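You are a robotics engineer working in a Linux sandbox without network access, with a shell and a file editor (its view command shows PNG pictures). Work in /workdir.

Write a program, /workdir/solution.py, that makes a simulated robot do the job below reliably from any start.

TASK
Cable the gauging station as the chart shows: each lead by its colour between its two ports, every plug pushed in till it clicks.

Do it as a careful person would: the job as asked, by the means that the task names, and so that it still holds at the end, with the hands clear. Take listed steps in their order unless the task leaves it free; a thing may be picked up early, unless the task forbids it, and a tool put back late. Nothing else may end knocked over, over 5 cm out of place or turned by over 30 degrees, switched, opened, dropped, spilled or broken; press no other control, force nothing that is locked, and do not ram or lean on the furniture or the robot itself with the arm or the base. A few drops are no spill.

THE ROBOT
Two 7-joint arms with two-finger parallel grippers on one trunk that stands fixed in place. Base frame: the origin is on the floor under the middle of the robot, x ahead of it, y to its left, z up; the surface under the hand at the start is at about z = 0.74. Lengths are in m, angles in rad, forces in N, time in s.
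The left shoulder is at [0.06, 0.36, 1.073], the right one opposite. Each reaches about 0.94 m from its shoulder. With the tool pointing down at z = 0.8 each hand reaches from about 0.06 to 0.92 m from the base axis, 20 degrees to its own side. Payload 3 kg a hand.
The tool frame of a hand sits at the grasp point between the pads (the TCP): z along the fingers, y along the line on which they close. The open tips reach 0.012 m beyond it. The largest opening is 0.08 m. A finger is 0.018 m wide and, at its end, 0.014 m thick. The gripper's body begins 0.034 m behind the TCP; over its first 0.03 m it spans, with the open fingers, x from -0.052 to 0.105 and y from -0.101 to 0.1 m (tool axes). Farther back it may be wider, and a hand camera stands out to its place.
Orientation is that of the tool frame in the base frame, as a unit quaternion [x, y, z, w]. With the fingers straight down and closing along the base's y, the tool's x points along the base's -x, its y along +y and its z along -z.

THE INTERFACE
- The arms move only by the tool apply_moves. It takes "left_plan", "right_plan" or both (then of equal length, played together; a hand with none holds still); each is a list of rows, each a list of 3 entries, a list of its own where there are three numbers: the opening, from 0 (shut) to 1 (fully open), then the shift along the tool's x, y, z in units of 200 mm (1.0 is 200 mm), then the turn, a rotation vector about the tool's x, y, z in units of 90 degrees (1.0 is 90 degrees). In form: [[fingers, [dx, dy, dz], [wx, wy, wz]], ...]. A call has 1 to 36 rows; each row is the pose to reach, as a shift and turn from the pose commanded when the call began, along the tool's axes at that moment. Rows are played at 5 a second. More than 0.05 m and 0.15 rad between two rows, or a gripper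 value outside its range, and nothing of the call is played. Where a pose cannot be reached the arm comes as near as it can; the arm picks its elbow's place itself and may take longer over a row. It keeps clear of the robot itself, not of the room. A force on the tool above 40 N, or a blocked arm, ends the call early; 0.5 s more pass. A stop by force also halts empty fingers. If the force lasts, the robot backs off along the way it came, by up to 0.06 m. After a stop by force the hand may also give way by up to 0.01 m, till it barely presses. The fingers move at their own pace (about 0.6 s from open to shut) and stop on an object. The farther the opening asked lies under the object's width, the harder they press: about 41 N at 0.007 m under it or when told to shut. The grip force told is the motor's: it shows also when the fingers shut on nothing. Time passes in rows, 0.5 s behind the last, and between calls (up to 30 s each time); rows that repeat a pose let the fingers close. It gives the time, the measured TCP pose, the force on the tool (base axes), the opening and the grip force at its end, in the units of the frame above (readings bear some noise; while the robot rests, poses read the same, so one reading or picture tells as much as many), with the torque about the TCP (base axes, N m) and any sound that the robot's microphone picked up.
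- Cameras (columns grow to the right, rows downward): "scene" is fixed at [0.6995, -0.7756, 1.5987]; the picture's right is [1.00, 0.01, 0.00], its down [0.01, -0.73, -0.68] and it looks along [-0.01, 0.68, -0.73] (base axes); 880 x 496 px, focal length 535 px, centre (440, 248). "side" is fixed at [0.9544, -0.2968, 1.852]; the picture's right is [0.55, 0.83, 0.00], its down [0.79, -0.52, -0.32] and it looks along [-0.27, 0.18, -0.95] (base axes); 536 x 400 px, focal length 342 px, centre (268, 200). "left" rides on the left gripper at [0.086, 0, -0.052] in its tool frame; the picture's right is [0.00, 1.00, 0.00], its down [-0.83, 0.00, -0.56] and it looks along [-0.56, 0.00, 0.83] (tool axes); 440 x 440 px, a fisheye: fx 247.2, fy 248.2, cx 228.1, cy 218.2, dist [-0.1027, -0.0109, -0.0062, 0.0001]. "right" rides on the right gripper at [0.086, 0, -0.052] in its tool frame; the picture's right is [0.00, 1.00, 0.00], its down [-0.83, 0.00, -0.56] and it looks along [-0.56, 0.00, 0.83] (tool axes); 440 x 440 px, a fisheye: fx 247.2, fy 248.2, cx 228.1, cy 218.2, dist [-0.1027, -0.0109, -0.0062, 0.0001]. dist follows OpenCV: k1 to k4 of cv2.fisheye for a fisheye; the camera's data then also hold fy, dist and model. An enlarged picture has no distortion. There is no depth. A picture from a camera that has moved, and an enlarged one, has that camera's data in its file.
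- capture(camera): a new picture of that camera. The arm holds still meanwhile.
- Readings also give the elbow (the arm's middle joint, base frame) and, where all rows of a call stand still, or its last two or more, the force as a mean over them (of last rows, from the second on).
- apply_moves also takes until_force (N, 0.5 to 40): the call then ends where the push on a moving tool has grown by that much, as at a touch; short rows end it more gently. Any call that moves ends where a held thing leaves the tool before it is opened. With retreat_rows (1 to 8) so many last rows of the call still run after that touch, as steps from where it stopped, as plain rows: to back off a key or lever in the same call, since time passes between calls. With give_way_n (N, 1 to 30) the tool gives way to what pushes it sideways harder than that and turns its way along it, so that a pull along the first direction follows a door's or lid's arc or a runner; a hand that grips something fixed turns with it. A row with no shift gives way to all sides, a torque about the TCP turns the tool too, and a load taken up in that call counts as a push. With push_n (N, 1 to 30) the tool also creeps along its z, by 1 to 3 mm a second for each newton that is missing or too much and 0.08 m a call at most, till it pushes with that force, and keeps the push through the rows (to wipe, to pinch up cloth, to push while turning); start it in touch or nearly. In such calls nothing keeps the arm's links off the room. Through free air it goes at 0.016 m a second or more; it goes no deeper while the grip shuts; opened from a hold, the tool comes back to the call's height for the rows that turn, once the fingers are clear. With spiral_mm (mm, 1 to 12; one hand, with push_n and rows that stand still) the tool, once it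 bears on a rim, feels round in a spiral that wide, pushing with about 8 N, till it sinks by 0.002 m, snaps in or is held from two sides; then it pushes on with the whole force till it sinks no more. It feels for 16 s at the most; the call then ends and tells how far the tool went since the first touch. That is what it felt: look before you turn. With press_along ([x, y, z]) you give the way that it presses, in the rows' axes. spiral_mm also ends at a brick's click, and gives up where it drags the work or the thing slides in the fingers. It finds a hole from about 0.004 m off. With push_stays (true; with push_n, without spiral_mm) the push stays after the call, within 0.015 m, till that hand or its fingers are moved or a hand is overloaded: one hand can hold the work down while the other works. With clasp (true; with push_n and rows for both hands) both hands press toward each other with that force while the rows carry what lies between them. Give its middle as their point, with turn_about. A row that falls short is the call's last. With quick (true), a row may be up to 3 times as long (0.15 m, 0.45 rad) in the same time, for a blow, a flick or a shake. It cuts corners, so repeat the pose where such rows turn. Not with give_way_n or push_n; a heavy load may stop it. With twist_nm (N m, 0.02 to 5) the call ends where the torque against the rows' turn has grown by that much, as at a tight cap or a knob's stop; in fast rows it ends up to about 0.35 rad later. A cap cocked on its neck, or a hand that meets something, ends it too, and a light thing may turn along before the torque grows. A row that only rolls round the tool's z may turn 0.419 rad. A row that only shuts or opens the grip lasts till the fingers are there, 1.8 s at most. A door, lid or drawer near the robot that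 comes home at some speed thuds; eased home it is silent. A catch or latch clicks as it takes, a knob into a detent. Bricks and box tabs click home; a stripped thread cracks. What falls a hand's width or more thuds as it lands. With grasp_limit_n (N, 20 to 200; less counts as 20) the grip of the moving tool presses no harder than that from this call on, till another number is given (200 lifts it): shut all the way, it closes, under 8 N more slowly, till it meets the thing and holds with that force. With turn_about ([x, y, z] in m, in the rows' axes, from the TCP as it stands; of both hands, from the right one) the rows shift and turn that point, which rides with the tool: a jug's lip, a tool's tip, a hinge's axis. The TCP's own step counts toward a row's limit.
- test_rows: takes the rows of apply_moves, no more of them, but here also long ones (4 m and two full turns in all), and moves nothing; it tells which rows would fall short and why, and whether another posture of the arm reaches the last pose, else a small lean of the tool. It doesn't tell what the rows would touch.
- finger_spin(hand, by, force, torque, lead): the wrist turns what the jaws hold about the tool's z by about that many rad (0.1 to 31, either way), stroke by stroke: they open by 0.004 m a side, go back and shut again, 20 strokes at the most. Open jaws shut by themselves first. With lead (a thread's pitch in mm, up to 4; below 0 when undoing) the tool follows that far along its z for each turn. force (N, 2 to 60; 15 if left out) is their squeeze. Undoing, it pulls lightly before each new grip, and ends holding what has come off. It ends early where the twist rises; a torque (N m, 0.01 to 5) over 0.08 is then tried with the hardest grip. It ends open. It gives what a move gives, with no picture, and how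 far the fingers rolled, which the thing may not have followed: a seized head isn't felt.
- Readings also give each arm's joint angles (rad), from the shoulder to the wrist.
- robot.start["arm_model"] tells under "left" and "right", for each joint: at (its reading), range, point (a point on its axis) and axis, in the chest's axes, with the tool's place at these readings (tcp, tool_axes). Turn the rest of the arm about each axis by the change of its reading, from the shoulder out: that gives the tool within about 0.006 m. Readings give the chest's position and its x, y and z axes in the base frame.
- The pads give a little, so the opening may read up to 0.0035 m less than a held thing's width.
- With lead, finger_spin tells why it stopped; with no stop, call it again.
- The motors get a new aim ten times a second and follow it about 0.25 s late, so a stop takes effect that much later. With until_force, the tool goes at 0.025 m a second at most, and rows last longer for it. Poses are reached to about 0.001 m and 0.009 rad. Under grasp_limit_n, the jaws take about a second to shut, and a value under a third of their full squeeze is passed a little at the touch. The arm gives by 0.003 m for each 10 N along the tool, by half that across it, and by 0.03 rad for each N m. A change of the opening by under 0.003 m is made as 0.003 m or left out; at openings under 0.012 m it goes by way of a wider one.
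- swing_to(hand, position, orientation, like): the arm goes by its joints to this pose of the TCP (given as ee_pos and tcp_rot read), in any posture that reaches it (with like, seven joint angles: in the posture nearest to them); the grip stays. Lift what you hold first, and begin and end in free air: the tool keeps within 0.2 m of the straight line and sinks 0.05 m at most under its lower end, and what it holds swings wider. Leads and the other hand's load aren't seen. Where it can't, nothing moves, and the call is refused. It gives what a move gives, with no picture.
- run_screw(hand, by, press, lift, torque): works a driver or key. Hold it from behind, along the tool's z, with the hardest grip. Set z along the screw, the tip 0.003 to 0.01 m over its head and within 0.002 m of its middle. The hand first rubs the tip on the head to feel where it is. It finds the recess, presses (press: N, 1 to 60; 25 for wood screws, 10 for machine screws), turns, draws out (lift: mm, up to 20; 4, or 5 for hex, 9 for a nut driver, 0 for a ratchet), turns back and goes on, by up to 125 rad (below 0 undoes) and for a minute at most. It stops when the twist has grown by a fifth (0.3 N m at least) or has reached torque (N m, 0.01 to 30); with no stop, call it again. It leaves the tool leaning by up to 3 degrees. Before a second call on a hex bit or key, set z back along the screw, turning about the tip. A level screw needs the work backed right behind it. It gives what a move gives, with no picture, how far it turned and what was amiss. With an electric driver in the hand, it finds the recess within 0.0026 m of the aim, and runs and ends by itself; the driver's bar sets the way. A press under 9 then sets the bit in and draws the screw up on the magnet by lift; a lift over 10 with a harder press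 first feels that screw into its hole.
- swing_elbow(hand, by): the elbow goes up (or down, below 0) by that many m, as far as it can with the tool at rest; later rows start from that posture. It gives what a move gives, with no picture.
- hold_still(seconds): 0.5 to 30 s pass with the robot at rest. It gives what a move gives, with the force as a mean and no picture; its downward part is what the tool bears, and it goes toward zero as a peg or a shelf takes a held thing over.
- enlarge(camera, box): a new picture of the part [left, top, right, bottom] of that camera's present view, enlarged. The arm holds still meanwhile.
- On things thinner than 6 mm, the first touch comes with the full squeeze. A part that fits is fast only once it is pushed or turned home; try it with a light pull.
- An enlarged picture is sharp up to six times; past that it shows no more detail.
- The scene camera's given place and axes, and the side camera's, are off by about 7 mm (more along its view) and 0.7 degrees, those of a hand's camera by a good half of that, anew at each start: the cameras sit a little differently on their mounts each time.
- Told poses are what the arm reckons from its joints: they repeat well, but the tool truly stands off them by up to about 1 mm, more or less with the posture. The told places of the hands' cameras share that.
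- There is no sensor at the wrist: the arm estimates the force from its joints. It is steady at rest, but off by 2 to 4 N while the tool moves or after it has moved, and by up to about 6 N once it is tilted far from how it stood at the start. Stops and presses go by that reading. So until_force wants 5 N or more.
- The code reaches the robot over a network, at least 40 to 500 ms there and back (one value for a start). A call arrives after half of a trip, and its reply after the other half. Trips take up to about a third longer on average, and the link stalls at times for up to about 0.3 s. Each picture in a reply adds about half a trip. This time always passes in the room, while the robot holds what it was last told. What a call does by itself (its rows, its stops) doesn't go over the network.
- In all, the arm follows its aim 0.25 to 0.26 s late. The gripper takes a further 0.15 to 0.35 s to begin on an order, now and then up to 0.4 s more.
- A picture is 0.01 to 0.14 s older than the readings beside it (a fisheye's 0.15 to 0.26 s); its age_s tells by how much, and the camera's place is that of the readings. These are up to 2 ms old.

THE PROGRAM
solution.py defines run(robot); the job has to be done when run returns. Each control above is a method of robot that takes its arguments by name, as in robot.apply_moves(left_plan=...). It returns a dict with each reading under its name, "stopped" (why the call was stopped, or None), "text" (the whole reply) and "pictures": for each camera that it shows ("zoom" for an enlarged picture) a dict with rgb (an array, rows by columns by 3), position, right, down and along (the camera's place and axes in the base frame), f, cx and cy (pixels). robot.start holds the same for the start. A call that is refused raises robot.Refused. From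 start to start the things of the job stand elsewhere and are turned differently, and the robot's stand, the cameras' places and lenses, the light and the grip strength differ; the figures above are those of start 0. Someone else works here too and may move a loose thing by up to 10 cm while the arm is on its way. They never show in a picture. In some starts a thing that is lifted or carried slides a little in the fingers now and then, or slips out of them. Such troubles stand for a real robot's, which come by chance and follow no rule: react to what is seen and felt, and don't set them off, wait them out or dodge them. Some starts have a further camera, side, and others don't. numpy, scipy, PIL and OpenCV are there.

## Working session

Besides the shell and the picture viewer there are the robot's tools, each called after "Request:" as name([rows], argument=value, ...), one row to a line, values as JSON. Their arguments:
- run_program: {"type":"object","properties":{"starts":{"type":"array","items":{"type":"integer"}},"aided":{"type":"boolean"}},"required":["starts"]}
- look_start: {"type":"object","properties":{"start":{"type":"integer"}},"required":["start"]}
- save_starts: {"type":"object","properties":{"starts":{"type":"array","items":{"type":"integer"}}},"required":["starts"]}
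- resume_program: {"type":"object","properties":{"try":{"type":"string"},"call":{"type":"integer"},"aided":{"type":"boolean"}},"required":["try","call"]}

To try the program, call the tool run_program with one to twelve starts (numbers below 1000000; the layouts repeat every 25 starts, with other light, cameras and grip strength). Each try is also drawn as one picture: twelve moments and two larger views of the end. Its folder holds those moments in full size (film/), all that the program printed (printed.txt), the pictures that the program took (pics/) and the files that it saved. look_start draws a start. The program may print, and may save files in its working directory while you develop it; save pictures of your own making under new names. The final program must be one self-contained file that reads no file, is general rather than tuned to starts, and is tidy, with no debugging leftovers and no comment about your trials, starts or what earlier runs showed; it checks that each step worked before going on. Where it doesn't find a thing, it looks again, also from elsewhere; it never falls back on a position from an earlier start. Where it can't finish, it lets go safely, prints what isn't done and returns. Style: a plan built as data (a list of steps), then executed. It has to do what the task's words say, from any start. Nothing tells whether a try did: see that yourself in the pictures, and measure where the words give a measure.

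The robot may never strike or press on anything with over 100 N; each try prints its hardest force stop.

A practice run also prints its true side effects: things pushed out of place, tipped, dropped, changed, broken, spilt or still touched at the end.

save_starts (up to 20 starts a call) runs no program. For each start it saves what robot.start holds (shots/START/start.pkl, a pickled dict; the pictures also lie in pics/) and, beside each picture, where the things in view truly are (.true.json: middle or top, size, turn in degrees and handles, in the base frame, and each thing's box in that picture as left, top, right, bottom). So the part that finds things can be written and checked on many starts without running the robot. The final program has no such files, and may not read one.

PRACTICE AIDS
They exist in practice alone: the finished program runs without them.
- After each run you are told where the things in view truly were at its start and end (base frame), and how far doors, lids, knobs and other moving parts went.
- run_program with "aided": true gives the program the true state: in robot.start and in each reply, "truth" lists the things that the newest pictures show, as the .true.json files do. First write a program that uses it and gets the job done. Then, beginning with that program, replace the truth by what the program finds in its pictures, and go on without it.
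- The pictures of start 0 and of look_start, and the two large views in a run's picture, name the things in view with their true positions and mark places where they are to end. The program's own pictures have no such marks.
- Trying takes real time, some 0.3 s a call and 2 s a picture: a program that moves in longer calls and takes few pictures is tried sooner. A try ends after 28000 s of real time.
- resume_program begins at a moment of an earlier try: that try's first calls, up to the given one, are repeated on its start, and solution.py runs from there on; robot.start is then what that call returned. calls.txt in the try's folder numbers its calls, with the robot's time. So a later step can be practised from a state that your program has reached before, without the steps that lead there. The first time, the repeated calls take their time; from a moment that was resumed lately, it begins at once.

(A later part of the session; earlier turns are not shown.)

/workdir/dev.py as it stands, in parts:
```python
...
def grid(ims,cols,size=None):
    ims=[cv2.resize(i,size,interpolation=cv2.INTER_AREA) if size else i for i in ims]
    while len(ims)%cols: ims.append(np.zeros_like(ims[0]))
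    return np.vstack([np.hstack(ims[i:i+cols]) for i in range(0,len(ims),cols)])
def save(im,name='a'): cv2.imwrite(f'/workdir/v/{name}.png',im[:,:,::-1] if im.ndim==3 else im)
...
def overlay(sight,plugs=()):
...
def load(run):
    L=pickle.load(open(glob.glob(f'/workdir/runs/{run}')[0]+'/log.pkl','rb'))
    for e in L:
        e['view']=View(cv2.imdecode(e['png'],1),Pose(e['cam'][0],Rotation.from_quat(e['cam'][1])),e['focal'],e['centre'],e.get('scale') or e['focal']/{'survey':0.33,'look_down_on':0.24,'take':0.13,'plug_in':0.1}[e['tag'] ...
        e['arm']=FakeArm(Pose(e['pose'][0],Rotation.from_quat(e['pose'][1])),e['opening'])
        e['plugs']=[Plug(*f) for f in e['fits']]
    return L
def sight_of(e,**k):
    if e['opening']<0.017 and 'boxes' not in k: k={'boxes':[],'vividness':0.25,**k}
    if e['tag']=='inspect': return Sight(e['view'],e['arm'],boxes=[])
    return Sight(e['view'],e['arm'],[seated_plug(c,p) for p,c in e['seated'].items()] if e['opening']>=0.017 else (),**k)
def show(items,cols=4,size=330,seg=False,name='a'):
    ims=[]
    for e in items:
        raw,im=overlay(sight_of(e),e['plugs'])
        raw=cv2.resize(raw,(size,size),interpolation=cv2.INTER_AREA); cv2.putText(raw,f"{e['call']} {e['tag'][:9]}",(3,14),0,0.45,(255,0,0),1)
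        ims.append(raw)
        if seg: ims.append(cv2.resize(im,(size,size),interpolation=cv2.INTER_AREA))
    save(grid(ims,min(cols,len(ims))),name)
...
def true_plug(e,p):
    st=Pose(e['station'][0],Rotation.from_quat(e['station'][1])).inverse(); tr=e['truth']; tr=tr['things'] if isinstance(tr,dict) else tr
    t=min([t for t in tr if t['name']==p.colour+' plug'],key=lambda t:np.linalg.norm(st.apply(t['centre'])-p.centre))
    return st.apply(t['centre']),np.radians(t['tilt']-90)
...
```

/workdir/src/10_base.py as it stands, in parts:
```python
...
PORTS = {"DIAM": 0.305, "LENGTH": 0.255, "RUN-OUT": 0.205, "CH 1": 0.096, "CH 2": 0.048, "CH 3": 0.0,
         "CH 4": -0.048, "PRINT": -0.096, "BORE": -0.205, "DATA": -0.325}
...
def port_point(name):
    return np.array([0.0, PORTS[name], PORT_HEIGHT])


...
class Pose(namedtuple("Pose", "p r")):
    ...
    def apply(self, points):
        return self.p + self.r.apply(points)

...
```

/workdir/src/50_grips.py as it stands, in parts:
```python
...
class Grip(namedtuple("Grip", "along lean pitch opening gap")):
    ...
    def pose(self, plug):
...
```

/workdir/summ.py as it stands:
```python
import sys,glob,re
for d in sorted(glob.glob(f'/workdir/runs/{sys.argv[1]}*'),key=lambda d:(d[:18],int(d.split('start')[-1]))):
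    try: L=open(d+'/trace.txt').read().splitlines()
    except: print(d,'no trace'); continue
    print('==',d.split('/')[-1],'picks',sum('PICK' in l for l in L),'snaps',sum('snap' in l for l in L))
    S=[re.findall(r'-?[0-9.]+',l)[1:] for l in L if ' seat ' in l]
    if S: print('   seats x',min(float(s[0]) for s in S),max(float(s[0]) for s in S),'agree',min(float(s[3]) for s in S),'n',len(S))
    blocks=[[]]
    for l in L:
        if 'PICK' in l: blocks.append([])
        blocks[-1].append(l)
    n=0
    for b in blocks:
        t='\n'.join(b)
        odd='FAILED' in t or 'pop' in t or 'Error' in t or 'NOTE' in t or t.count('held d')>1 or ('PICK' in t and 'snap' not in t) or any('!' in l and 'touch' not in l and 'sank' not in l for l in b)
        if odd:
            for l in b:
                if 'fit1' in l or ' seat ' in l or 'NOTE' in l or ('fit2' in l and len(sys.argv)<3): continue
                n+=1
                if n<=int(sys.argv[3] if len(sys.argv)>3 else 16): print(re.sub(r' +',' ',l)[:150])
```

Request:
run_program(starts=[3,6,8,9,10,11], aided=true)

```text
start 3: the program ran to its end; ended at 695 s after 321 calls; force stops 0; side effects: none; picture: runs/014_start3/film.png
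truly, at the start (base frame, m): red lead middle [0.632, 0.209, 0.747]; red plug middle [0.637, 0.056, 0.747], turned 22.0 degrees; red plug middle [0.675, 0.074, 0.747], turned 21.0 degrees; yellow lead middle [0.746, 0.361, 0.744]; yellow plug middle [0.704, 0.222, 0.747], turned -21.0 degrees; yellow plug middle [0.744, 0.209, 0.747], turned -23.0 degrees; blue lead middle [0.664, 0.278, 0.743]; blue plug middle [0.573, 0.158, 0.747], turned -33.0 degrees; blue plug middle [0.609, 0.138, 0.747], turned -37.0 degrees; green lead middle [0.585, -0.231, 0.743]; green plug middle [0.584, -0.08, 0.747], turned -10.0 degrees; green plug middle [0.626, -0.085, 0.747], turned -10.0 degrees; black lead middle [0.75, -0.164, 0.743]; black plug middle [0.698, -0.034, 0.747], turned 29.0 degrees; black plug middle [0.734, -0.012, 0.747], turned 29.0 degrees
truly, at the end (base frame, m): red lead middle [0.652, 0.205, 0.758]; red plug middle [0.759, 0.031, 0.773], turned -79.0 degrees; red plug middle [0.759, 0.334, 0.774], turned -177.0 degrees; yellow lead middle [0.63, 0.214, 0.754]; yellow plug middle [0.76, 0.285, 0.774], turned -80.0 degrees; yellow plug middle [0.76, 0.126, 0.774], turned -159.0 degrees; blue lead middle [0.628, 0.148, 0.76]; blue plug middle [0.756, 0.234, 0.774], turned -97.0 degrees; blue plug middle [0.759, 0.079, 0.773], turned -45.0 degrees; green lead middle [0.626, -0.096, 0.755]; green plug middle [0.76, -0.175, 0.774], turned 153.0 degrees; green plug middle [0.76, -0.018, 0.774], turned -163.0 degrees; black lead middle [0.719, -0.221, 0.751]; black plug middle [0.76, -0.295, 0.774], turned -91.0 degrees; black plug middle [0.76, -0.066, 0.774], turned -91.0 degrees
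seated 10 calls 321 real 374

start 6: the program ran to its end; ended at 1061 s after 453 calls; force stops 0; side effects: none; picture: runs/014_start6/film.png
truly, at the start (base frame, m): red lead middle [0.661, 0.245, 0.744]; red plug middle [0.618, 0.104, 0.747], turned -4.0 degrees; red plug middle [0.659, 0.089, 0.747], turned -13.0 degrees; yellow lead middle [0.669, 0.332, 0.746]; yellow plug middle [0.714, 0.189, 0.748], turned 108.0 degrees; yellow plug middle [0.753, 0.206, 0.747], turned 23.0 degrees; blue lead middle [0.573, 0.408, 0.743]; blue plug middle [0.542, 0.271, 0.747], turned 3.0 degrees; blue plug middle [0.583, 0.249, 0.747], turned -4.0 degrees; green lead middle [0.547, -0.257, 0.743]; green plug middle [0.553, -0.106, 0.747], turned -13.0 degrees; green plug middle [0.594, -0.114, 0.747], turned -13.0 degrees; black lead middle [0.682, -0.238, 0.743]; black plug middle [0.687, -0.087, 0.747], turned -12.0 degrees; black plug middle [0.728, -0.094, 0.747], turned -12.0 degrees
truly, at the end (base frame, m): red lead middle [0.676, 0.198, 0.76]; red plug middle [0.76, 0.03, 0.774], turned 89.0 degrees; red plug middle [0.76, 0.335, 0.774], turned -100.0 degrees; yellow lead middle [0.674, 0.238, 0.756]; yellow plug middle [0.76, 0.126, 0.774], turned 72.0 degrees; yellow plug middle [0.76, 0.285, 0.774], turned 111.0 degrees; blue lead middle [0.636, 0.151, 0.76]; blue plug middle [0.758, 0.235, 0.773], turned 16.0 degrees; blue plug middle [0.76, 0.078, 0.774], turned 8.0 degrees; green lead middle [0.675, -0.158, 0.777]; green plug middle [0.76, -0.175, 0.774], turned 97.0 degrees; green plug middle [0.76, -0.018, 0.774], turned -89.0 degrees; black lead middle [0.698, -0.215, 0.76]; black plug middle [0.76, -0.295, 0.774],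 turned -90.0 degrees; black plug middle [0.76, -0.066, 0.774], turned -88.0 degrees
seated 10 calls 453 real 583

start 8: the program ran to its end; ended at 805 s after 312 calls; force stops 0; side effects: none; picture: runs/014_start8/film.png
truly, at the start (base frame, m): red lead middle [0.675, 0.211, 0.743]; red plug middle [0.666, 0.076, 0.747], turned -21.0 degrees; red plug middle [0.706, 0.063, 0.747], turned -20.0 degrees; yellow lead middle [0.735, 0.311, 0.743]; yellow plug middle [0.706, 0.162, 0.747], turned -18.0 degrees; yellow plug middle [0.748, 0.16, 0.747], turned -6.0 degrees; blue lead middle [0.539, 0.277, 0.742]; blue plug middle [0.596, 0.137, 0.747], turned 29.0 degrees; blue plug middle [0.632, 0.158, 0.747], turned 28.0 degrees; green lead middle [0.544, -0.181, 0.743]; green plug middle [0.559, -0.03, 0.747], turned -17.0 degrees; green plug middle [0.6, -0.04, 0.747], turned -16.0 degrees; black lead middle [0.657, -0.164, 0.743]; black plug middle [0.687, -0.016, 0.747], turned -22.0 degrees; black plug middle [0.727, -0.03, 0.747], turned -22.0 degrees
truly, at the end (base frame, m): red lead middle [0.644, 0.175, 0.759]; red plug middle [0.76, 0.03, 0.774], turned 101.0 degrees; red plug middle [0.76, 0.335, 0.774], turned -88.0 degrees; yellow lead middle [0.63, 0.213, 0.756]; yellow plug middle [0.759, 0.286, 0.775], turned -173.0 degrees; yellow plug middle [0.76, 0.126, 0.774], turned -89.0 degrees; blue lead middle [0.635, 0.147, 0.755]; blue plug middle [0.759, 0.234, 0.773], turned 31.0 degrees; blue plug middle [0.76, 0.078, 0.774], turned 48.0 degrees; green lead middle [0.669, -0.155, 0.771]; green plug middle [0.76, -0.175, 0.774], turned 117.0 degrees; green plug middle [0.76, -0.018, 0.774], turned -89.0 degrees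; black lead middle [0.705, -0.205, 0.764]; black plug middle [0.76, -0.294, 0.774], turned -86.0 degrees; black plug middle [0.76, -0.066, 0.774], turned -94.0 degrees
seated 10 calls 312 real 388

start 9: the program ran to its end; ended at 956 s after 446 calls; force stops 0; side effects: none; picture: runs/014_start9/film.png
truly, at the start (base frame, m): red lead middle [0.685, 0.191, 0.743]; red plug middle [0.693, 0.04, 0.747], turned 8.0 degrees; red plug middle [0.734, 0.048, 0.747], turned 8.0 degrees; yellow lead middle [0.695, 0.311, 0.744]; yellow plug middle [0.682, 0.16, 0.747], turned 2.0 degrees; yellow plug middle [0.724, 0.163, 0.747], turned 0.0 degrees; blue lead middle [0.605, 0.242, 0.743]; blue plug middle [0.558, 0.099, 0.747], turned -13.0 degrees; blue plug middle [0.599, 0.091, 0.747], turned -13.0 degrees; green lead middle [0.661, -0.232, 0.745]; green plug middle [0.576, -0.107, 0.747], turned 37.0 degrees; green plug middle [0.613, -0.089, 0.748], turned 116.0 degrees; black lead middle [0.615, -0.227, 0.744]; black plug middle [0.677, -0.089, 0.747], turned -110.0 degrees; black plug middle [0.713, -0.112, 0.748], turned 57.0 degrees
truly, at the end (base frame, m): red lead middle [0.679, 0.207, 0.766]; red plug middle [0.76, 0.335, 0.774], turned -106.0 degrees; red plug middle [0.76, 0.029, 0.773], turned 34.0 degrees; yellow lead middle [0.697, 0.252, 0.752]; yellow plug middle [0.76, 0.285, 0.774], turned 91.0 degrees; yellow plug middle [0.76, 0.126, 0.774], turned 95.0 degrees; blue lead middle [0.69, 0.218, 0.763]; blue plug middle [0.76, 0.235, 0.774], turned 64.0 degrees; blue plug middle [0.759, 0.079, 0.773], turned -89.0 degrees; green lead middle [0.621, -0.113, 0.755]; green plug middle [0.76, -0.018, 0.774],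 turned 90.0 degrees; green plug middle [0.76, -0.175, 0.774], turned 90.0 degrees; black lead middle [0.64, -0.177, 0.759]; black plug middle [0.76, -0.295, 0.774], turned -136.0 degrees; black plug middle [0.76, -0.066, 0.774], turned -88.0 degrees
seated 10 calls 446 real 524

start 10: the program ran to its end; ended at 647 s after 272 calls; force stops 0; side effects: none; picture: runs/014_start10/film.png
truly, at the start (base frame, m): red lead middle [0.657, 0.202, 0.744]; red plug middle [0.655, 0.051, 0.747], turned 3.0 degrees; red plug middle [0.697, 0.055, 0.747], turned 3.0 degrees; yellow lead middle [0.665, 0.283, 0.746]; yellow plug middle [0.655, 0.13, 0.747], turned 11.0 degrees; yellow plug middle [0.695, 0.142, 0.747], turned 16.0 degrees; blue lead middle [0.637, 0.364, 0.743]; blue plug middle [0.577, 0.226, 0.747], turned -18.0 degrees; blue plug middle [0.617, 0.215, 0.747], turned -18.0 degrees; green lead middle [0.551, -0.294, 0.743]; green plug middle [0.59, -0.148, 0.747], turned -26.0 degrees; green plug middle [0.629, -0.164, 0.747], turned -27.0 degrees; black lead middle [0.671, -0.163, 0.743]; black plug middle [0.578, -0.041, 0.747], turned 14.0 degrees; black plug middle [0.618, -0.029, 0.747], turned 14.0 degrees
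truly, at the end (base frame, m): red lead middle [0.663, 0.197, 0.762]; red plug middle [0.76, 0.03, 0.774], turned -58.0 degrees; red plug middle [0.76, 0.335, 0.774], turned -90.0 degrees; yellow lead middle [0.619, 0.228, 0.756]; yellow plug middle [0.76, 0.126, 0.774], turned 85.0 degrees; yellow plug middle [0.76, 0.285, 0.774], turned 39.0 degrees; blue lead middle [0.628, 0.158, 0.757]; blue plug middle [0.76, 0.235, 0.774], turned -19.0 degrees; blue plug middle [0.76, 0.078, 0.774], turned 84.0 degrees; green lead middle [0.616, -0.098, 0.755]; green plug middle [0.76, -0.018, 0.774], turned 57.0 degrees; green plug middle [0.76, -0.175, 0.774], turned 102.0 degrees; black lead middle [0.722, -0.211, 0.755]; black plug middle [0.76, -0.295, 0.774], turned 9.0 degrees; black plug middle [0.76, -0.066, 0.774], turned 85.0 degrees
seated 10 calls 272 real 304

start 11: the program ran to its end; ended at 601 s after 272 calls; force stops 0; side effects: none; picture: runs/014_start11/film.png
truly, at the start (base frame, m): red lead middle [0.699, 0.256, 0.746]; red plug middle [0.645, 0.12, 0.747], turned -17.0 degrees; red plug middle [0.686, 0.11, 0.747], turned -19.0 degrees; yellow lead middle [0.659, 0.351, 0.743]; yellow plug middle [0.66, 0.2, 0.747], turned 2.0 degrees; yellow plug middle [0.701, 0.206, 0.747], turned 5.0 degrees; blue lead middle [0.634, 0.427, 0.745]; blue plug middle [0.578, 0.288, 0.747], turned -17.0 degrees; blue plug middle [0.616, 0.277, 0.747], turned 59.0 degrees; green lead middle [0.555, -0.13, 0.743]; green plug middle [0.555, 0.021, 0.747], turned -11.0 degrees; green plug middle [0.596, 0.016, 0.747], turned -11.0 degrees; black lead middle [0.693, -0.141, 0.743]; black plug middle [0.686, 0.01, 0.747], turned -8.0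 degrees; black plug middle [0.727, 0.006, 0.747], turned -8.0 degrees
truly, at the end (base frame, m): red lead middle [0.68, 0.236, 0.761]; red plug middle [0.76, 0.08, 0.774], turned -83.0 degrees; red plug middle [0.76, 0.385, 0.774], turned -89.0 degrees; yellow lead middle [0.631, 0.246, 0.757]; yellow plug middle [0.76, 0.335, 0.774], turned -68.0 degrees; yellow plug middle [0.76, 0.176, 0.774], turned -92.0 degrees; blue lead middle [0.625, 0.215, 0.756]; blue plug middle [0.76, 0.285, 0.774], turned 101.0 degrees; blue plug middle [0.76, 0.128, 0.774], turned -90.0 degrees; green lead middle [0.674, -0.109, 0.769]; green plug middle [0.76, -0.125, 0.774], turned 105.0 degrees; green plug middle [0.76, 0.032, 0.774], turned -90.0 degrees; black lead middle [0.717, -0.151, 0.763]; black plug middle [0.76, -0.245, 0.774], turned -89.0 degrees; black plug middle [0.76, -0.016, 0.774], turned -90.0 degrees
seated 10 calls 272 real 317
```

```bash
cd /workdir && python summ.py 014 x 30
```

```text
== 014_start3 picks 13 snaps 10
   seats x -2.4 2.3 agree 0.91 n 10
197 PICK sweep left yellow[-34.6 178.4 7.2] y-97 t0.0 c1.5 loose 3/3 views 1 t 434
256 PICK plug_in CH 1 left yellow[-112.4 186.0 7.2] y-115 t0.0 c1.1 loose 1/1 views 3 t 558
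261 fit2 yellow[-112.1 187.5 8.5] y-115 t-0.8 agree [0.86 0.78] err[-0.3 2.5 0.2] tilt 90
261 grip s-2 lean0 pitch0 op26 gap1.5 depth7.0 
265 off [0.6 -0.2 0.2] op 13.9
267 ! row 19: touch F [ 5. 3. -4.]
267 FAILED in carry the left hand was held up op 14.2 [-121.6 105.2 64.7]
275 PICK shift left yellow[-105.9 92.5 7.2] y-64 t0.0 c3.9 loose 1/1 views 1 t 599
279 grip s0 lean0 pitch0 op26 gap4.8 depth2.4 [-116.0 112.4 7.2]
283 off [0.1 -0.1 1.4] op 13.9
283 draw_out 0.05
284 spot [-179.3 68.6 18.3]
== 014_start6 picks 19 snaps 11
   seats x -3.6 2.5 agree 0.9 n 10
198 PICK plug_in CH 2 left blue[-112.2 196.4 7.2] y-52 t0.0 c1.4 loose 3/3 views 2 t 470
204 fit2 blue[-111.2 195.0 8.1] y-52 t1.4 agree [0.97 0.97] err[0.6 -0.1 -0.0] tilt 90
204 grip s-5 lean0 pitch0 op26 gap4.8 depth3.0 
207 ! row 12: touch F [ 2. -0. 2.]
207 FAILED in grasp the fingers met something op 26.3 [-113.3 198.8 22.6]
211 PICK plug_in CH 2 left blue[-116.4 191.1 7.2] y-58 t0.0 c1.9 loose 3/3 views 1 t 502
216 fit2 blue[-115.7 190.9 8.5] y-58 t-0.1 agree [0.97 0.89] err[-0.8 -0.1 0.3] tilt 90
216 grip s-5 lean0 pitch0 op26 gap4.8 depth3.7 
219 ! row 9: touch F [1. 0. 1.]
219 FAILED in grasp the fingers met something op 25.8 [-117.7 195.2 25.1]
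223 PICK sweep left yellow[-63.7 126.5 7.2] y-75 t0.0 c4.0 loose 3/3 views 1 t 528
236 PICK shift left yellow[-108.6 123.2 7.2] y-105 t0.0 c3.7 loose 3/3 views 1 t 559
240 grip s0 lean0 pitch0 op26 gap4.8 depth2.4 [-103.2 144.5 7.2]
244 off [0.0 -1.1 1.3] op 7.0
244 draw_out 0.05
245 spot [-202.0 112.7 18.2]
261 PICK shift left blue[-43.9 216.8 7.2] y-28 t0.0 c3.0 loose 3/3 views 5 t 620
265 grip s0 lean5 pitch0 op20 gap1.5 depth3.6 [-65.8 228.9 7.2]
268 ! row 13: touch F [-0. -1. 4.]
268 FAILED in grasp the fingers met something op 20.2 [-65.6 228.4 22.0]
280 PICK shift left yellow[-155.9 98.3 7.2] y-38 t0.0 c3.4 loose 3/3 views 5 t 660
284 grip s0 lean0 pitch0 op26 gap4.8 depth2.4 [-146.9 91.9 7.2]
288 off [-0.6 -0.7 0.8] op 14.0
288 draw_out 0.05
289 spot [-107.0 49.3 18.3]
301 PICK plug_in LENGTH left yellow[-115.0 53.0 7.2] y-34 t0.0 c2.8 loose 3/3 views 3 t 708
306 fit2 yellow[-115.8 55.0 10.1] y-35 t-5.8 agree [0.94 0.4 ] err[-0.0 -0.1 -3.0] tilt 79
306 grip s-5 lean0 pitch0 op26 gap4.8 depth4.9 
310 off [0.1 -0.1 1.4] op 14.0
312 ! row 6: touch F [ 4. -6. -4.]
== 014_start8 picks 12 snaps 10
   seats x -0.4 2.0 agree 0.88 n 10
244 PICK shift left red[-128.1 175.3 7.2] y-85 t0.0 c3.5 loose 1/1 views 2 t 626
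249 grip s0 lean0 pitch0 op26 gap4.8 depth2.4 [-129.8 196.7 7.2]
253 off [0.2 -0.0 1.1] op 13.6
253 draw_out 0.05
254 spot [-219.3 255.4 18.4]
266 PICK shift left red[-190.2 194.0 7.2] y-108 t0.0 c3.6 loose 1/1 views 3 t 685
270 grip s0 lean0 pitch0 op26 gap1.5 depth5.7 [-198.1 169.5 7.2]
274 off [0.1 -0.3 -0.1] op 7.7
274 draw_out 0.05
275 spot [-171.0 69.5 15.0]
== 014_start9 picks 19 snaps 10
   seats x -1.2 1.8 agree 0.92 n 10
104 PICK shift right green[-249.3 -240.9 7.2] y111 t0.0 c2.7 loose 7/7 views 2 t 224
108 grip s0 lean-0 pitch0 op26 gap1.5 depth5.7 [-254.4 -228.0 7.2]
112 off [-0.0 0.5 -0.4] op 13.9
112 draw_out 0.05
112 spot [-187.0 -119.7 14.9]
225 PICK plug_in LENGTH left yellow[-55.0 130.3 7.2] y-98 t0.0 c1.3 loose 3/3 views 7 t 488
230 fit2 yellow[-55.6 130.3 8.5] y-97 t-1.2 agree [0.99 0.84] err[-0.7 -0.5 1.1] tilt 90
230 grip s-5 lean12 pitch0 op20 gap0.0 depth3.5 
233 ! row 12: touch F [ 1. -2. 4.]
233 FAILED in grasp the fingers met something op 20.3 [-57.4 134.8 22.0]
274 PICK shift left yellow[-97.9 132.0 7.2] y-104 t0.0 c3.7 loose 2/2 views 7 t 598
279 grip s0 lean0 pitch0 op26 gap4.8 depth2.4 [-104.7 102.5 7.2]
283 off [1.1 -1.1 1.8] op 9.7
283 draw_out 0.05
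284 spot [-111.0 62.7 18.3]
300 PICK sweep left yellow[-34.8 74.1 7.2] y-66 t0.0 c1.5 loose 2/2 views 5 t 664
321 PICK plug_in LENGTH left yellow[-134.3 74.5 7.2] y-54 t0.0 c1.4 loose 2/2 views 5 t 705
326 fit2 yellow[-135.9 77.3 7.8] y-56 t-0.9 agree [0.66 0.64] err[-0.9 -0.5 -0.5] tilt 89
326 grip s4 lean0 pitch0 op26 gap4.8 depth2.8 
329 ! row 6: touch F [ 0. -2. 4.]
329 FAILED in grasp the fingers met something op 26.4 [-133.1 74.0 28.3]
333 PICK shift left yellow[-105.3 65.8 7.2] y-89 t0.0 c3.4 loose 2/2 views 1 t 727
335 FAILED in measure the plug has moved op 80.0 [-55.5 71.4 178.6]
337 PICK shift left yellow[-106.1 65.6 7.2] y-90 t0.0 c5.1 loose 2/2 views 1 t 733
339 FAILED in measure the plug has moved op 80.0 [-56.1 71.8 178.1]
353 PICK plug_in LENGTH left yellow[-136.4 77.3 7.2] y-55 t0.0 c2.0 loose 2/2 views 7 t 758
358 fit2 yellow[-136.0 76.9 8.2] y-56 t-0.5 agree [0.63 0.81] err[-0.0 -0.9 0.8] tilt 90
358 grip s-5 lean0 pitch0 op20 gap4.8 depth3.3 
361 ! row 12: touch F [ 2. -0. 4.]
362 off [-0.4 0.3 3.4] op 16.9
== 014_start10 picks 10 snaps 10
   seats x 0.1 1.9 agree 0.92 n 10
== 014_start11 picks 10 snaps 10
   seats x 0.0 2.7 agree 0.88 n 10
```

```bash
cd /workdir && grep -n -E "PICK|snap|pop|seat " runs/014_start3/trace.txt | cut -c1-170; echo; sed -n '/^301 PICK/,$p' runs/014_start6/trace.txt | grep -v fit1 | cut -c1-170
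```

```text
1:32 PICK plug_in DIAM left red[-103.6 40.6 7.2] y-65 t0.0 c0.0 loose 10/10 views 2 t 48
7:49    ! row 3: sank went: [0.0083, 0.0, 0.0009] heard: snap F [-4. -0. -2.]
8:56 PICK plug_in DATA right black[-81.8 -64.0 7.2] y121 t0.0 c0.9 loose 9/9 views 2 t 104
14:74    ! row 3: sank went: [0.0084, 0.0001, 0.0009] heard: snap F [-3.  0. -2.]
15:81 PICK plug_in BORE right green[-195.3 -109.0 7.2] y83 t0.0 c0.0 loose 8/8 views 2 t 170
21:97    ! row 3: sank went: [0.0082, 0.0003, 0.0008] heard: snap F [-3. -2. -2.]
22:104 PICK plug_in LENGTH left yellow[-73.9 192.2 7.2] y-109 t0.0 c1.1 loose 7/7 views 2 t 219
28:121    ! row 3: sank went: [0.0084, 0.0, 0.0011] heard: snap F [-3. -1.  0.]
29:128 PICK plug_in PRINT right black[-46.2 -43.8 7.2] y104 t0.0 c2.5 loose 6/6 views 2 t 276
35:145    ! row 3: sank went: [0.0081, 0.0003, 0.0007] heard: snap F [-2.  0. -1.]
36:152 PICK plug_in CH 4 right green[-152.5 -112.9 7.2] y89 t0.0 c0.0 loose 5/5 views 2 t 333
42:168    ! row 3: sank went: [0.0083, 0.0002, 0.0006] heard: snap F [-2. -2. -2.]
43:175 PICK plug_in CH 3 left red[-117.3 153.3 7.2] y-33 t0.0 c0.0 loose 4/4 views 2 t 381
49:192    ! row 3: sank went: [0.0083, -0.0001, 0.0007] heard: snap F [-2. -2. -2.]
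50:197 PICK sweep  left yellow[-34.6 178.4 7.2] y-97 t0.0 c1.5 loose 3/3 views 1 t 434
52:210 PICK plug_in RUN-OUT left blue[-207.9 126.8 7.2] y-120 t0.0 c2.4 loose 3/3 views 1 t 461
58:226    ! row 3: sank went: [0.0085, -0.0002, 0.0009] heard: snap F [-3. -1. -3.]
59:231 PICK plug_in CH 2 left blue[-170.2 107.6 7.2] y-108 t0.0 c0.0 loose 2/2 views 1 t 507
65:247    ! row 3: sank went: [0.0089, 0.0, 0.0011] heard: snap F [-4. -0. -1.]
66:256 PICK plug_in CH 1 left yellow[-112.4 186.0 7.2] y-115 t0.0 c1.1 loose 1/1 views 3 t 558
74:275 PICK shift  left yellow[-105.9 92.5 7.2] y-64 t0.0 c3.9 loose 1/1 views 1 t 599
80:292 PICK plug_in CH 1 left yellow[-121.1 50.0 7.2] y-62 t0.0 c1.2 loose 1/1 views 1 t 637
86:308    ! row 3: sank went: [0.0083, 0.0, 0.0008] heard: snap F [-3. -1. -1.]
87:313   seat red [0.5 -1.0 0.0] [0.95 0.  ]
88:313   seat yellow [1.0 0.1 0.0] [0.97 0.  ]
89:313   seat blue [-2.4 -1.5 0.0] [0.94 0.12]
90:315   seat yellow [1.4 0.3 0.0] [0.97 0.  ]
91:315   seat blue [0.1 0.7 0.0] [0.95 0.  ]
92:315   seat red [-0.9 1.2 0.0] [0.96 0.  ]
93:318   seat green [2.2 0.9 0.0] [0.92 0.  ]
94:318   seat black [2.3 0.6 0.0] [0.94 0.  ]
95:320   seat green [0.6 0.3 0.0] [0.91 0.  ]
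96:320   seat black [0.7 0.0 0.0] [0.96 0.  ]

301 PICK plug_in LENGTH left yellow[-115.0 53.0 7.2] y-34 t0.0 c2.8 loose 3/3 views 3 t 708
306   fit2 yellow[-115.8 55.0 10.1] y-35 t-5.8 agree [0.94 0.4 ] err[-0.0 -0.1 -3.0] tilt 79
306   grip s-5 lean0 pitch0 op26 gap4.8 depth4.9 
310   off [0.1 -0.1 1.4] op 14.0
312    ! row 6: touch  F [ 4. -6. -4.]
312   FAILED in carry the left hand was held up op 14.0 [-117.7 72.7 72.8]
312 NOTE Trying again: the left hand was held up.
324 PICK plug_in LENGTH left yellow[-196.4 34.6 7.2] y-67 t0.0 c2.0 loose 3/3 views 3 t 755
329   fit2 yellow[-196.8 35.9 8.5] y-67 t-0.8 agree [0.98 0.75] err[-1.0 -0.1 0.3] tilt 90
329   grip s-5 lean0 pitch0 op26 gap1.5 depth6.9 
333   off [-0.6 0.7 0.1] op 13.7
338   held d [-5.1 0.4 1.9] tip [-5.1 0.5 2.2] t0.5 agree [0.96 0.58] err[-5.2 0.7 1.8] tilt 91
341    ! row 3: sank went: [0.011, -0.0005, 0.0034] heard: snap F [-3. -0. -1.]
350 PICK plug_in CH 1 left yellow[-108.2 75.3 7.2] y-50 t0.0 c1.6 loose 2/2 views 3 t 820
355   fit2 yellow[-108.4 76.2 8.6] y-50 t-2.9 agree [0.98 0.76] err[-0.6 0.2 -0.5] tilt 89
355   grip s-5 lean0 pitch0 op26 gap4.8 depth3.6 
359   off [-0.2 -0.5 0.7] op 13.7
363   held d [-1.1 0.5 1.1] tip [-1.1 0.4 1.5] t1.0 agree [0.99 0.87] err[-1.6 0.6 0.9] tilt 92
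366    ! row 3: sank went: [0.0084, 0.0003, 0.0007] heard: snap F [-4.  0. -2.]
375 PICK shift  left blue[-27.8 215.1 7.2] y-33 t0.0 c5.2 loose 1/1 views 3 t 873
379   grip s0 lean0 pitch0 op20 gap0.0 depth2.2 [-136.2 275.4 2.2]
382    ! row 10: touch  F [-0. -0.  0.]
382   FAILED in grasp the fingers met something op 20.4 [-135.7 275.4 17.8]
382 NOTE Trying again: the fingers met something.
390 PICK shift  left blue[-27.9 215.8 7.2] y-33 t0.0 c10.1 loose 1/1 views 3 t 904
394   grip s0 lean0 pitch0 op20 gap0.0 depth2.2 [-136.2 275.1 2.2]
398   off [0.4 -0.9 1.3] op 2.8
398   draw_out 0.05
399   spot [-321.0 104.4 13.6]
408 PICK plug_in CH 2 left blue[-201.6 195.4 7.2] y24 t0.0 c0.5 loose 1/1 views 1 t 952
413   fit2 blue[-201.6 197.0 8.4] y26 t-2.0 agree [0.96 0.75] err[-0.7 1.0 0.3] tilt 90
413   grip s-5 lean-0 pitch0 op26 gap1.5 depth6.8 
417   off [-0.1 0.3 0.0] op 13.7
421   held d [-1.8 1.3 0.9] tip [-1.8 1.3 1.2] t0.6 agree [0.99 0.84] err[-1.4 1.1 0.9] tilt 92
424    ! row 3: sank went: [0.0082, 0.0002, 0.0006] heard: snap F [-2.  1.  2.]
429   seat red [0.8 -0.2 0.0] [0.94 0.  ]
429   seat yellow [0.8 -0.5 0.0] [0.96 0.  ]
429   seat blue [-1.1 0.4 0.0] [0.93 0.  ]
431   seat yellow [1.2 0.3 0.0] [0.96 0.  ]
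431   seat blue [0.9 0.1 0.0] [0.94 0.  ]
431   seat red [-3.6 2.3 0.0] [0.94 0.08]
433   grip s-8 lean0 pitch0 op26 gap0.0 depth7.0 
437   off [-0.8 -2.1 0.5] op 14.3
438    !  heard: pop F [ 0. -0. -2.]
441   held d [-1.5 -1.2 0.4] tip [-1.5 -1.7 0.5] t0.3 agree [0.99 0.84] err[-2.6 0.9 1.1] tilt 91
444    ! row 3: sank went: [0.0082, -0.0001, 0.0007] heard: snap F [-2.  0. -1.]
450   seat green [1.8 -0.2 0.0] [0.92 0.  ]
450   seat black [2.5 -0.1 0.0] [0.9 0. ]
452   seat green [0.7 0.3 0.0] [0.91 0.  ]
452   seat black [1.7 0.1 0.0] [0.92 0.  ]
```

View /workdir/runs/014_start3/film.png

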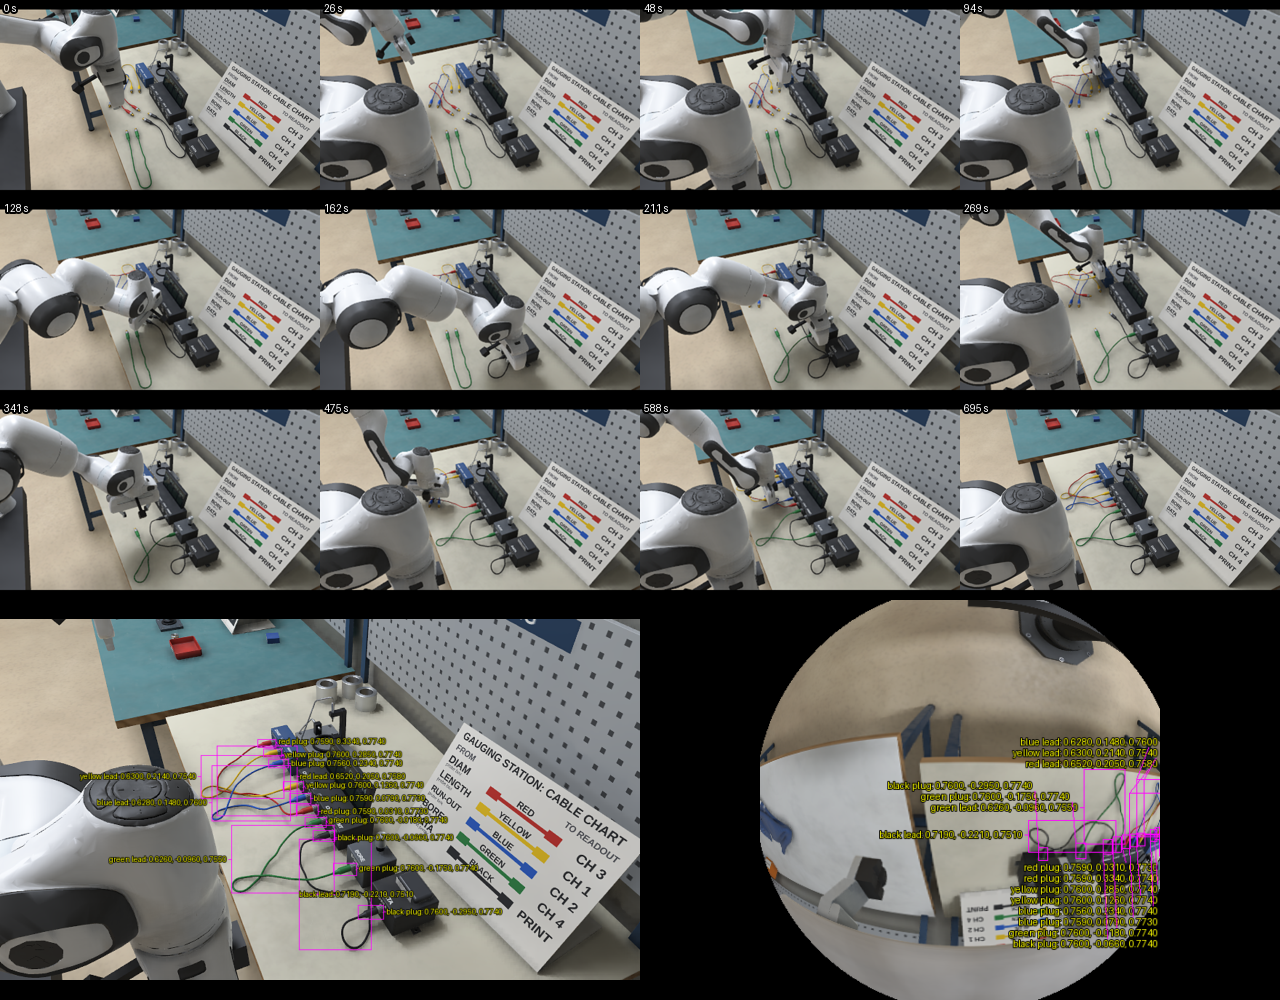

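```bash
cd /workdir && cat > t7.py <<'E'
from dev import *
L3=load('014_start3'); L6=load('014_start6')
I=[e for e in L3 if e['tag']=='inspect'][:2]+[e for e in L6 if e['tag']=='inspect'][:2]
print([e['view'].rgb.shape for e in I],[e['view'].scale for e in I],[e['view'].pose.p for e in I])
save(grid([e['view'].rgb for e in I],2,(600,600)))
for e in I:
    for p in e['plugs']: print(p.colour,np.round(1000*p.centre,1),np.round(1000*true_plug(e,p)[0],1))
E
python t7.py
```

```text
[(440, 440, 3), (440, 440, 3), (440, 440, 3), (440, 440, 3)] [np.float64(2596.5859240488708), np.float64(2583.402139760008), np.float64(2601.650597189555), np.float64(2597.508966898395)] [array([-0.0844,  0.2616,  0.2743]), array([-0.1093,  0.0805,  0.2767]), array([-0.0845,  0.2606,  0.2751]), array([-0.1209,  0.0848,  0.2746])]
red [-19. 304.  35.] [-19.3 300.6  35.4]
yellow [-18.5 255.1  35. ] [-18.5 251.6  35.4]
blue [-21.9 203.5  35. ] [-22.7 200.6  35.4]
yellow [-18.1  96.3  35. ] [-19.2  92.6  35.4]
blue [-19.4  48.7  35. ] [-20.4  45.6  34.4]
red [-20.4   1.2  35. ] [-20.6  -2.4  34.4]
red [-18.7 304.8  35. ] [-18.8 304.   35.1]
yellow [-18.7 254.5  35. ] [-18.8 254.   35.1]
blue [-20.6 205.4  35. ] [-20.8 204.   34.1]
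yellow [-18.3  96.3  35. ] [-18.8  95.   35.1]
blue [-18.6  48.1  35. ] [-18.8  47.   35.1]
red [-23.1   2.3  35. ] [-22.8   1.   34.1]
```

View /workdir/v/a.png

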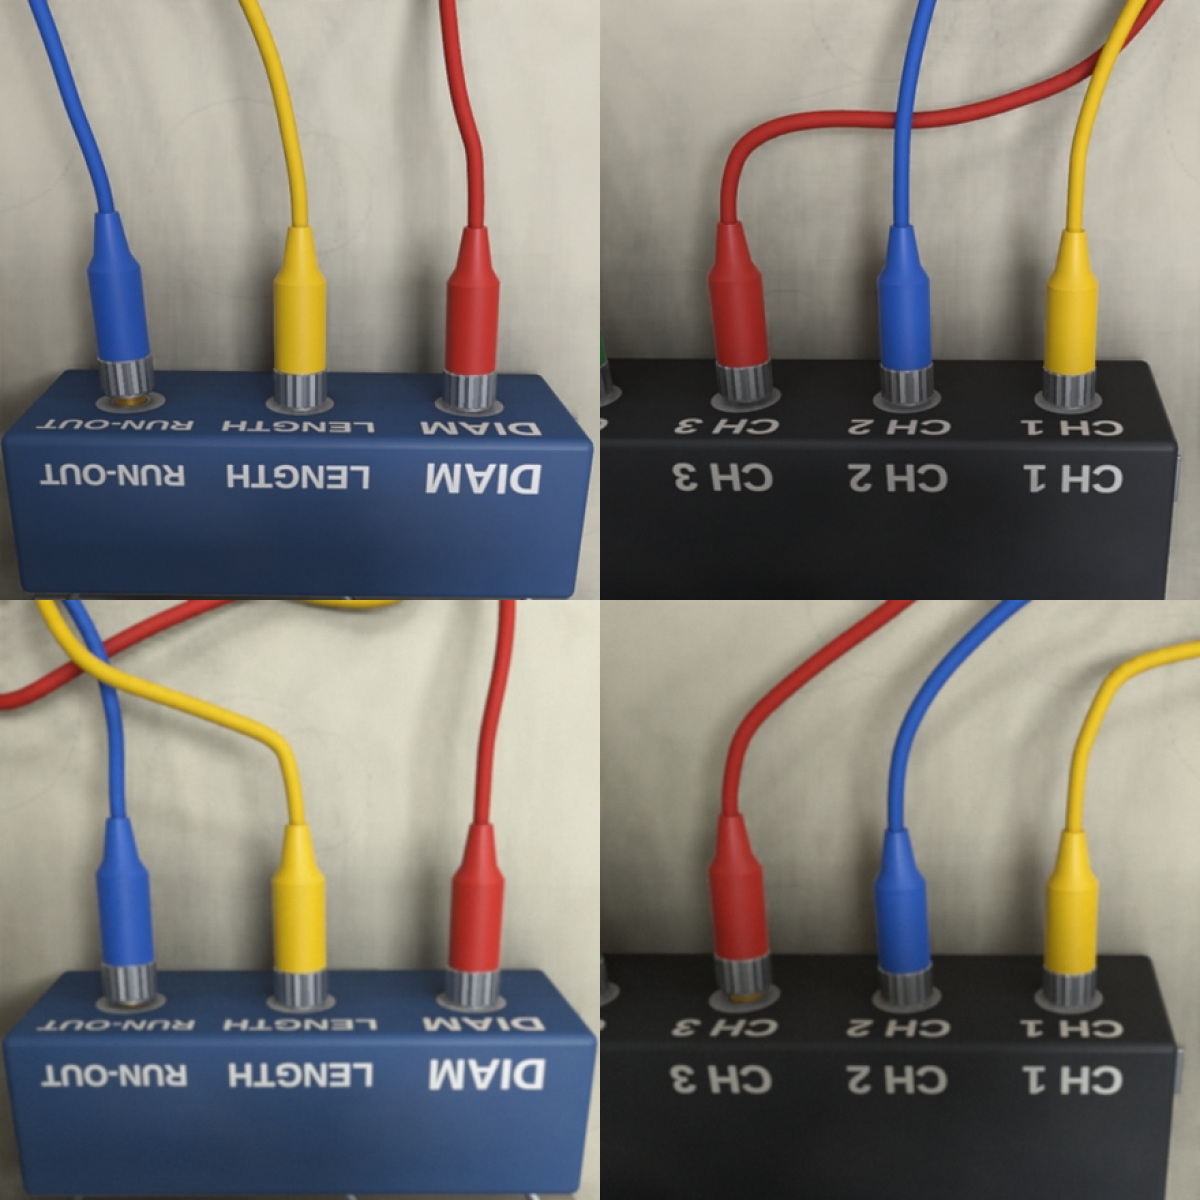

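```bash
cd /workdir && cat > t7.py <<'E'
from dev import *
R={}
ims=[]
for d in sorted(glob.glob('runs/014*')):
    L=load(d.split('/')[-1])
    for e in L:
        if e['tag']!='inspect': continue
        st=Pose(e['station'][0],Rotation.from_quat(e['station'][1]))
        for p in e['plugs']:
            port=min(PORTS,key=lambda n:abs(PORTS[n]-p.centre[1]))
            t=st.apply(true_plug(e,p)[0])
            R.setdefault(port,[]).append((1000*p.centre[0]-1000*(t[0]-0.76),1000*(st.apply(port_point(port))[0]-0.779),1000*e['view'].pose.p[0]))
        if e['hand']=='right' and len(ims)<4: ims.append(overlay(sight_of(e),e['plugs'])[0])
for p,v in R.items(): v=np.array(v); print(p,np.round(v[:,0],1),np.round(v[:,1],1),np.round(v[:,2]))
save(grid(ims,2,(520,520)))
E
python t7.py
```

```text
DIAM [-18.2 -18.7 -18.  -18.7 -18.9 -18.8] [ 1.6  1.6 -0.7 -0.2  1.7  0. ] [-84. -86. -84. -84. -85. -85.]
LENGTH [-18.2 -18.7 -18.5 -18.7 -18.1 -18.9] [ 1.7  1.7 -0.5 -0.2  1.7  0. ] [-84. -86. -84. -84. -85. -85.]
RUN-OUT [-18.1 -18.6 -17.9 -18.6 -18.9 -18.8] [ 1.8  1.8 -0.3 -0.2  1.6  0. ] [-84. -86. -84. -84. -85. -85.]
CH 1 [-18.8 -18.6 -18.1 -18.3 -17.9 -18.4] [ 2.   2.   0.2 -0.2  1.6 -0. ] [-109.  -97. -109. -121. -123. -122.]
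CH 2 [-18.5 -18.5 -18.4 -18.6 -18.1 -19.7] [ 2.1  2.1  0.4 -0.2  1.5 -0. ] [-109.  -97. -109. -121. -123. -122.]
CH 3 [-19.  -18.5 -19.4 -19.1 -18.3 -19.3] [ 2.1  2.2  0.6 -0.2  1.5 -0. ] [-109.  -97. -109. -121. -123. -122.]
CH 4 [-17.9 -17.2 -17.3 -17.7 -18.3 -18. ] [1.4 0.7 0.3 0.2 1.3 0.5] [-122. -131. -120. -121. -121. -121.]
PRINT [-17.6 -16.8 -17.2 -17.  -17.5 -17.7] [1.5 0.9 0.4 0.2 1.3 0.4] [-122. -131. -120. -121. -121. -121.]
BORE [-19.4 -19.5 -18.9 -18.8 -18.7 -18.6] [1.8 1.3 0.5 0.2 1.1 0.3] [-99. -97. -85. -84. -83. -83.]
DATA [-18.8 -18.5 -18.8 -17.8 -17.6 -17.9] [2.1 1.7 0.7 0.2 1.  0.2] [-99. -97. -85. -84. -83. -83.]
```

View /workdir/v/a.png

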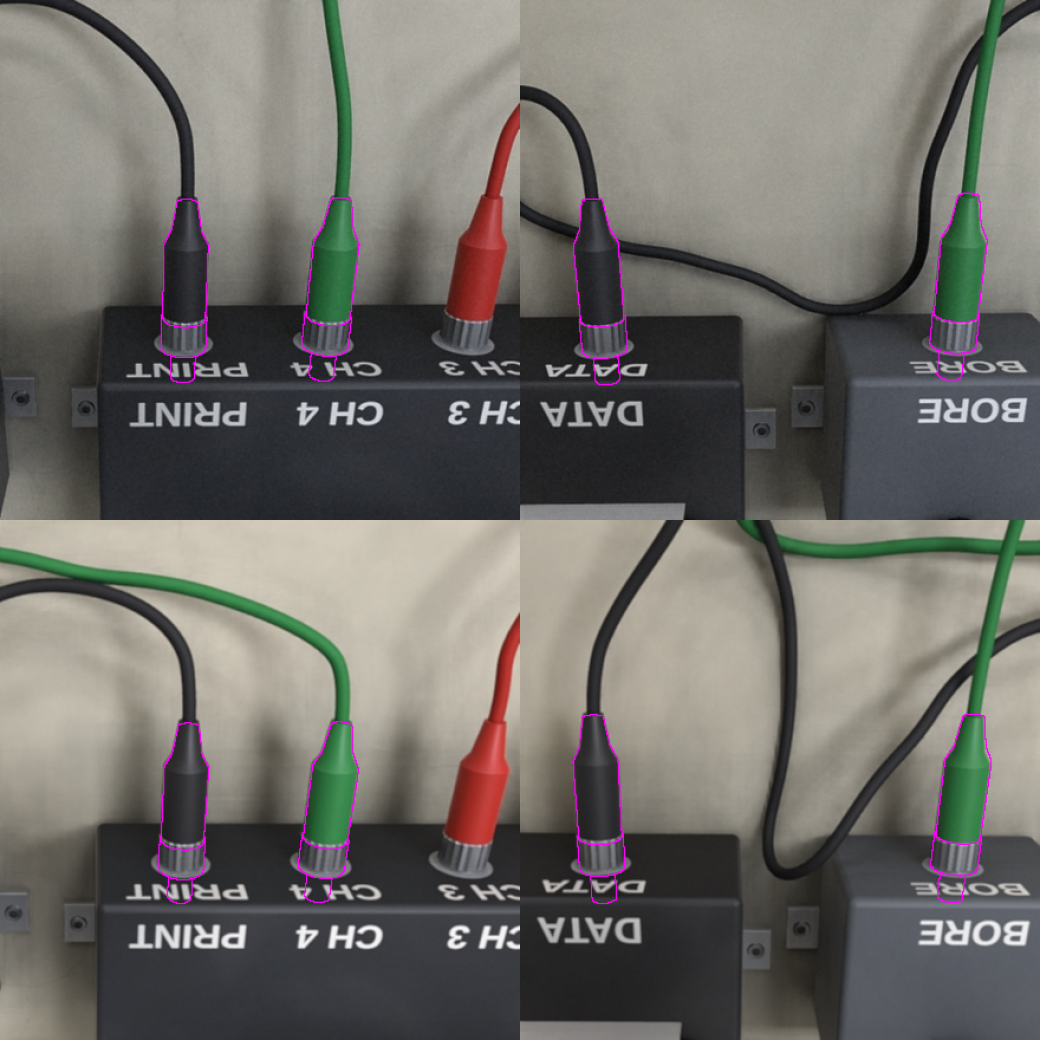

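```bash
cd /workdir && sed -n '/^353 PICK/,$p' runs/014_start9/trace.txt | grep -v -E "fit1|seat|NOTE" | cut -c1-150; grep PICK runs/014_start9/trace.txt | head -12 | cut -c1-150; cat > t7.py <<'E'
from dev import *
L=load('014_start9')
S=[e for e in L if e['tag'] in('measure',) and e['call']>220]
show([L[0],L[1]]+S[:14],4,320)
E
python t7.py
```

```text
353 PICK plug_in LENGTH left yellow[-136.4 77.3 7.2] y-55 t0.0 c2.0 loose 2/2 views 7 t 758
358   fit2 yellow[-136.0 76.9 8.2] y-56 t-0.5 agree [0.63 0.81] err[-0.0 -0.9 0.8] tilt 90
358   grip s-5 lean0 pitch0 op20 gap4.8 depth3.3 
361    ! row 12: touch  F [ 2. -0.  4.]
362   off [-0.4 0.3 3.4] op 16.9
362   FAILED in plug_in the fingers don't hold the plug op 16.9 [-139.2 81.3 20.3]
379 PICK plug_in LENGTH left yellow[-139.1 75.8 7.2] y-58 t0.0 c2.6 loose 2/2 views 7 t 808
384   fit2 yellow[-139.4 75.1 9.1] y-58 t-1.8 agree [0.99 0.86] err[-0.4 -0.7 1.7] tilt 90
384   grip s-5 lean0 pitch0 op26 gap4.8 depth4.1 
388   off [0.6 -0.4 3.1] op 13.7
392   held d [-0.4 1.4 1.2] tip [-0.4 1.4 1.7] t0.8 agree [0.99 0.93] err[-1.1 0.6 1.9] tilt 93
395    ! row 3: sank went: [0.0087, -0.0001, 0.0013] heard: snap F [-2. -2.  0.]
400 PICK shift  left yellow[-102.7 81.6 7.2] y-90 t0.0 c5.2 loose 1/1 views 1 t 857
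404   grip s0 lean0 pitch0 op26 gap4.8 depth2.4 [-102.9 69.7 7.2]
408   off [0.7 0.4 0.6] op 13.9
408   draw_out 0.05
409   spot [-127.0 13.2 18.3]
417 PICK plug_in CH 1 left yellow[-131.4 21.8 7.2] y-62 t0.0 c0.0 loose 1/1 views 1 t 896
422   fit2 yellow[-132.3 23.7 8.6] y-62 t-2.0 agree [0.99 0.87] err[-0.3 -1.1 0.3] tilt 90
422   grip s-5 lean0 pitch0 op26 gap1.5 depth7.0 
426   off [0.4 -0.3 -0.3] op 13.9
430   held d [-1.1 0.9 0.6] tip [-1.1 0.7 1.5] t1.8 agree [0.99 0.88] err[-0.9 0.3 1.1] tilt 92
433    ! row 3: sank went: [0.0086, 0.0001, 0.0005] heard: snap F [-2. -1.  1.]
32 PICK plug_in RUN-OUT left blue[-222.8 66.6 7.2] y-101 t0.0 c0.5 loose 10/10 views 2 t 48
55 PICK plug_in DIAM left red[-86.7 10.4 7.2] y-79 t0.0 c0.9 loose 9/9 views 2 t 102
79 PICK plug_in DATA right black[-102.1 -117.9 7.2] y58 t0.0 c0.0 loose 8/8 views 2 t 161
104 PICK shift  right green[-249.3 -240.9 7.2] y111 t0.0 c2.7 loose 7/7 views 2 t 224
122 PICK plug_in CH 3 right red[-44.7 17.8 7.2] y-73 t0.0 c1.7 loose 7/7 views 2 t 271
145 PICK plug_in BORE right green[-138.8 -232.7 7.2] y41 t0.0 c0.3 loose 6/6 views 2 t 320
168 PICK plug_in CH 4 right green[-209.2 -118.0 7.2] y44 t0.0 c0.7 loose 5/5 views 2 t 366
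191 PICK plug_in CH 2 left blue[-172.4 79.9 7.2] y-101 t0.0 c0.2 loose 4/4 views 2 t 416
225 PICK plug_in LENGTH left yellow[-55.0 130.3 7.2] y-98 t0.0 c1.3 loose 3/3 views 7 t 488
239 PICK plug_in PRINT right black[-54.5 -283.5 7.2] y25 t0.0 c1.0 loose 3/3 views 2 t 517
274 PICK shift  left yellow[-97.9 132.0 7.2] y-104 t0.0 c3.7 loose 2/2 views 7 t 598
300 PICK sweep  left yellow[-34.8 74.1 7.2] y-66 t0.0 c1.5 loose 2/2 views 5 t 664
```

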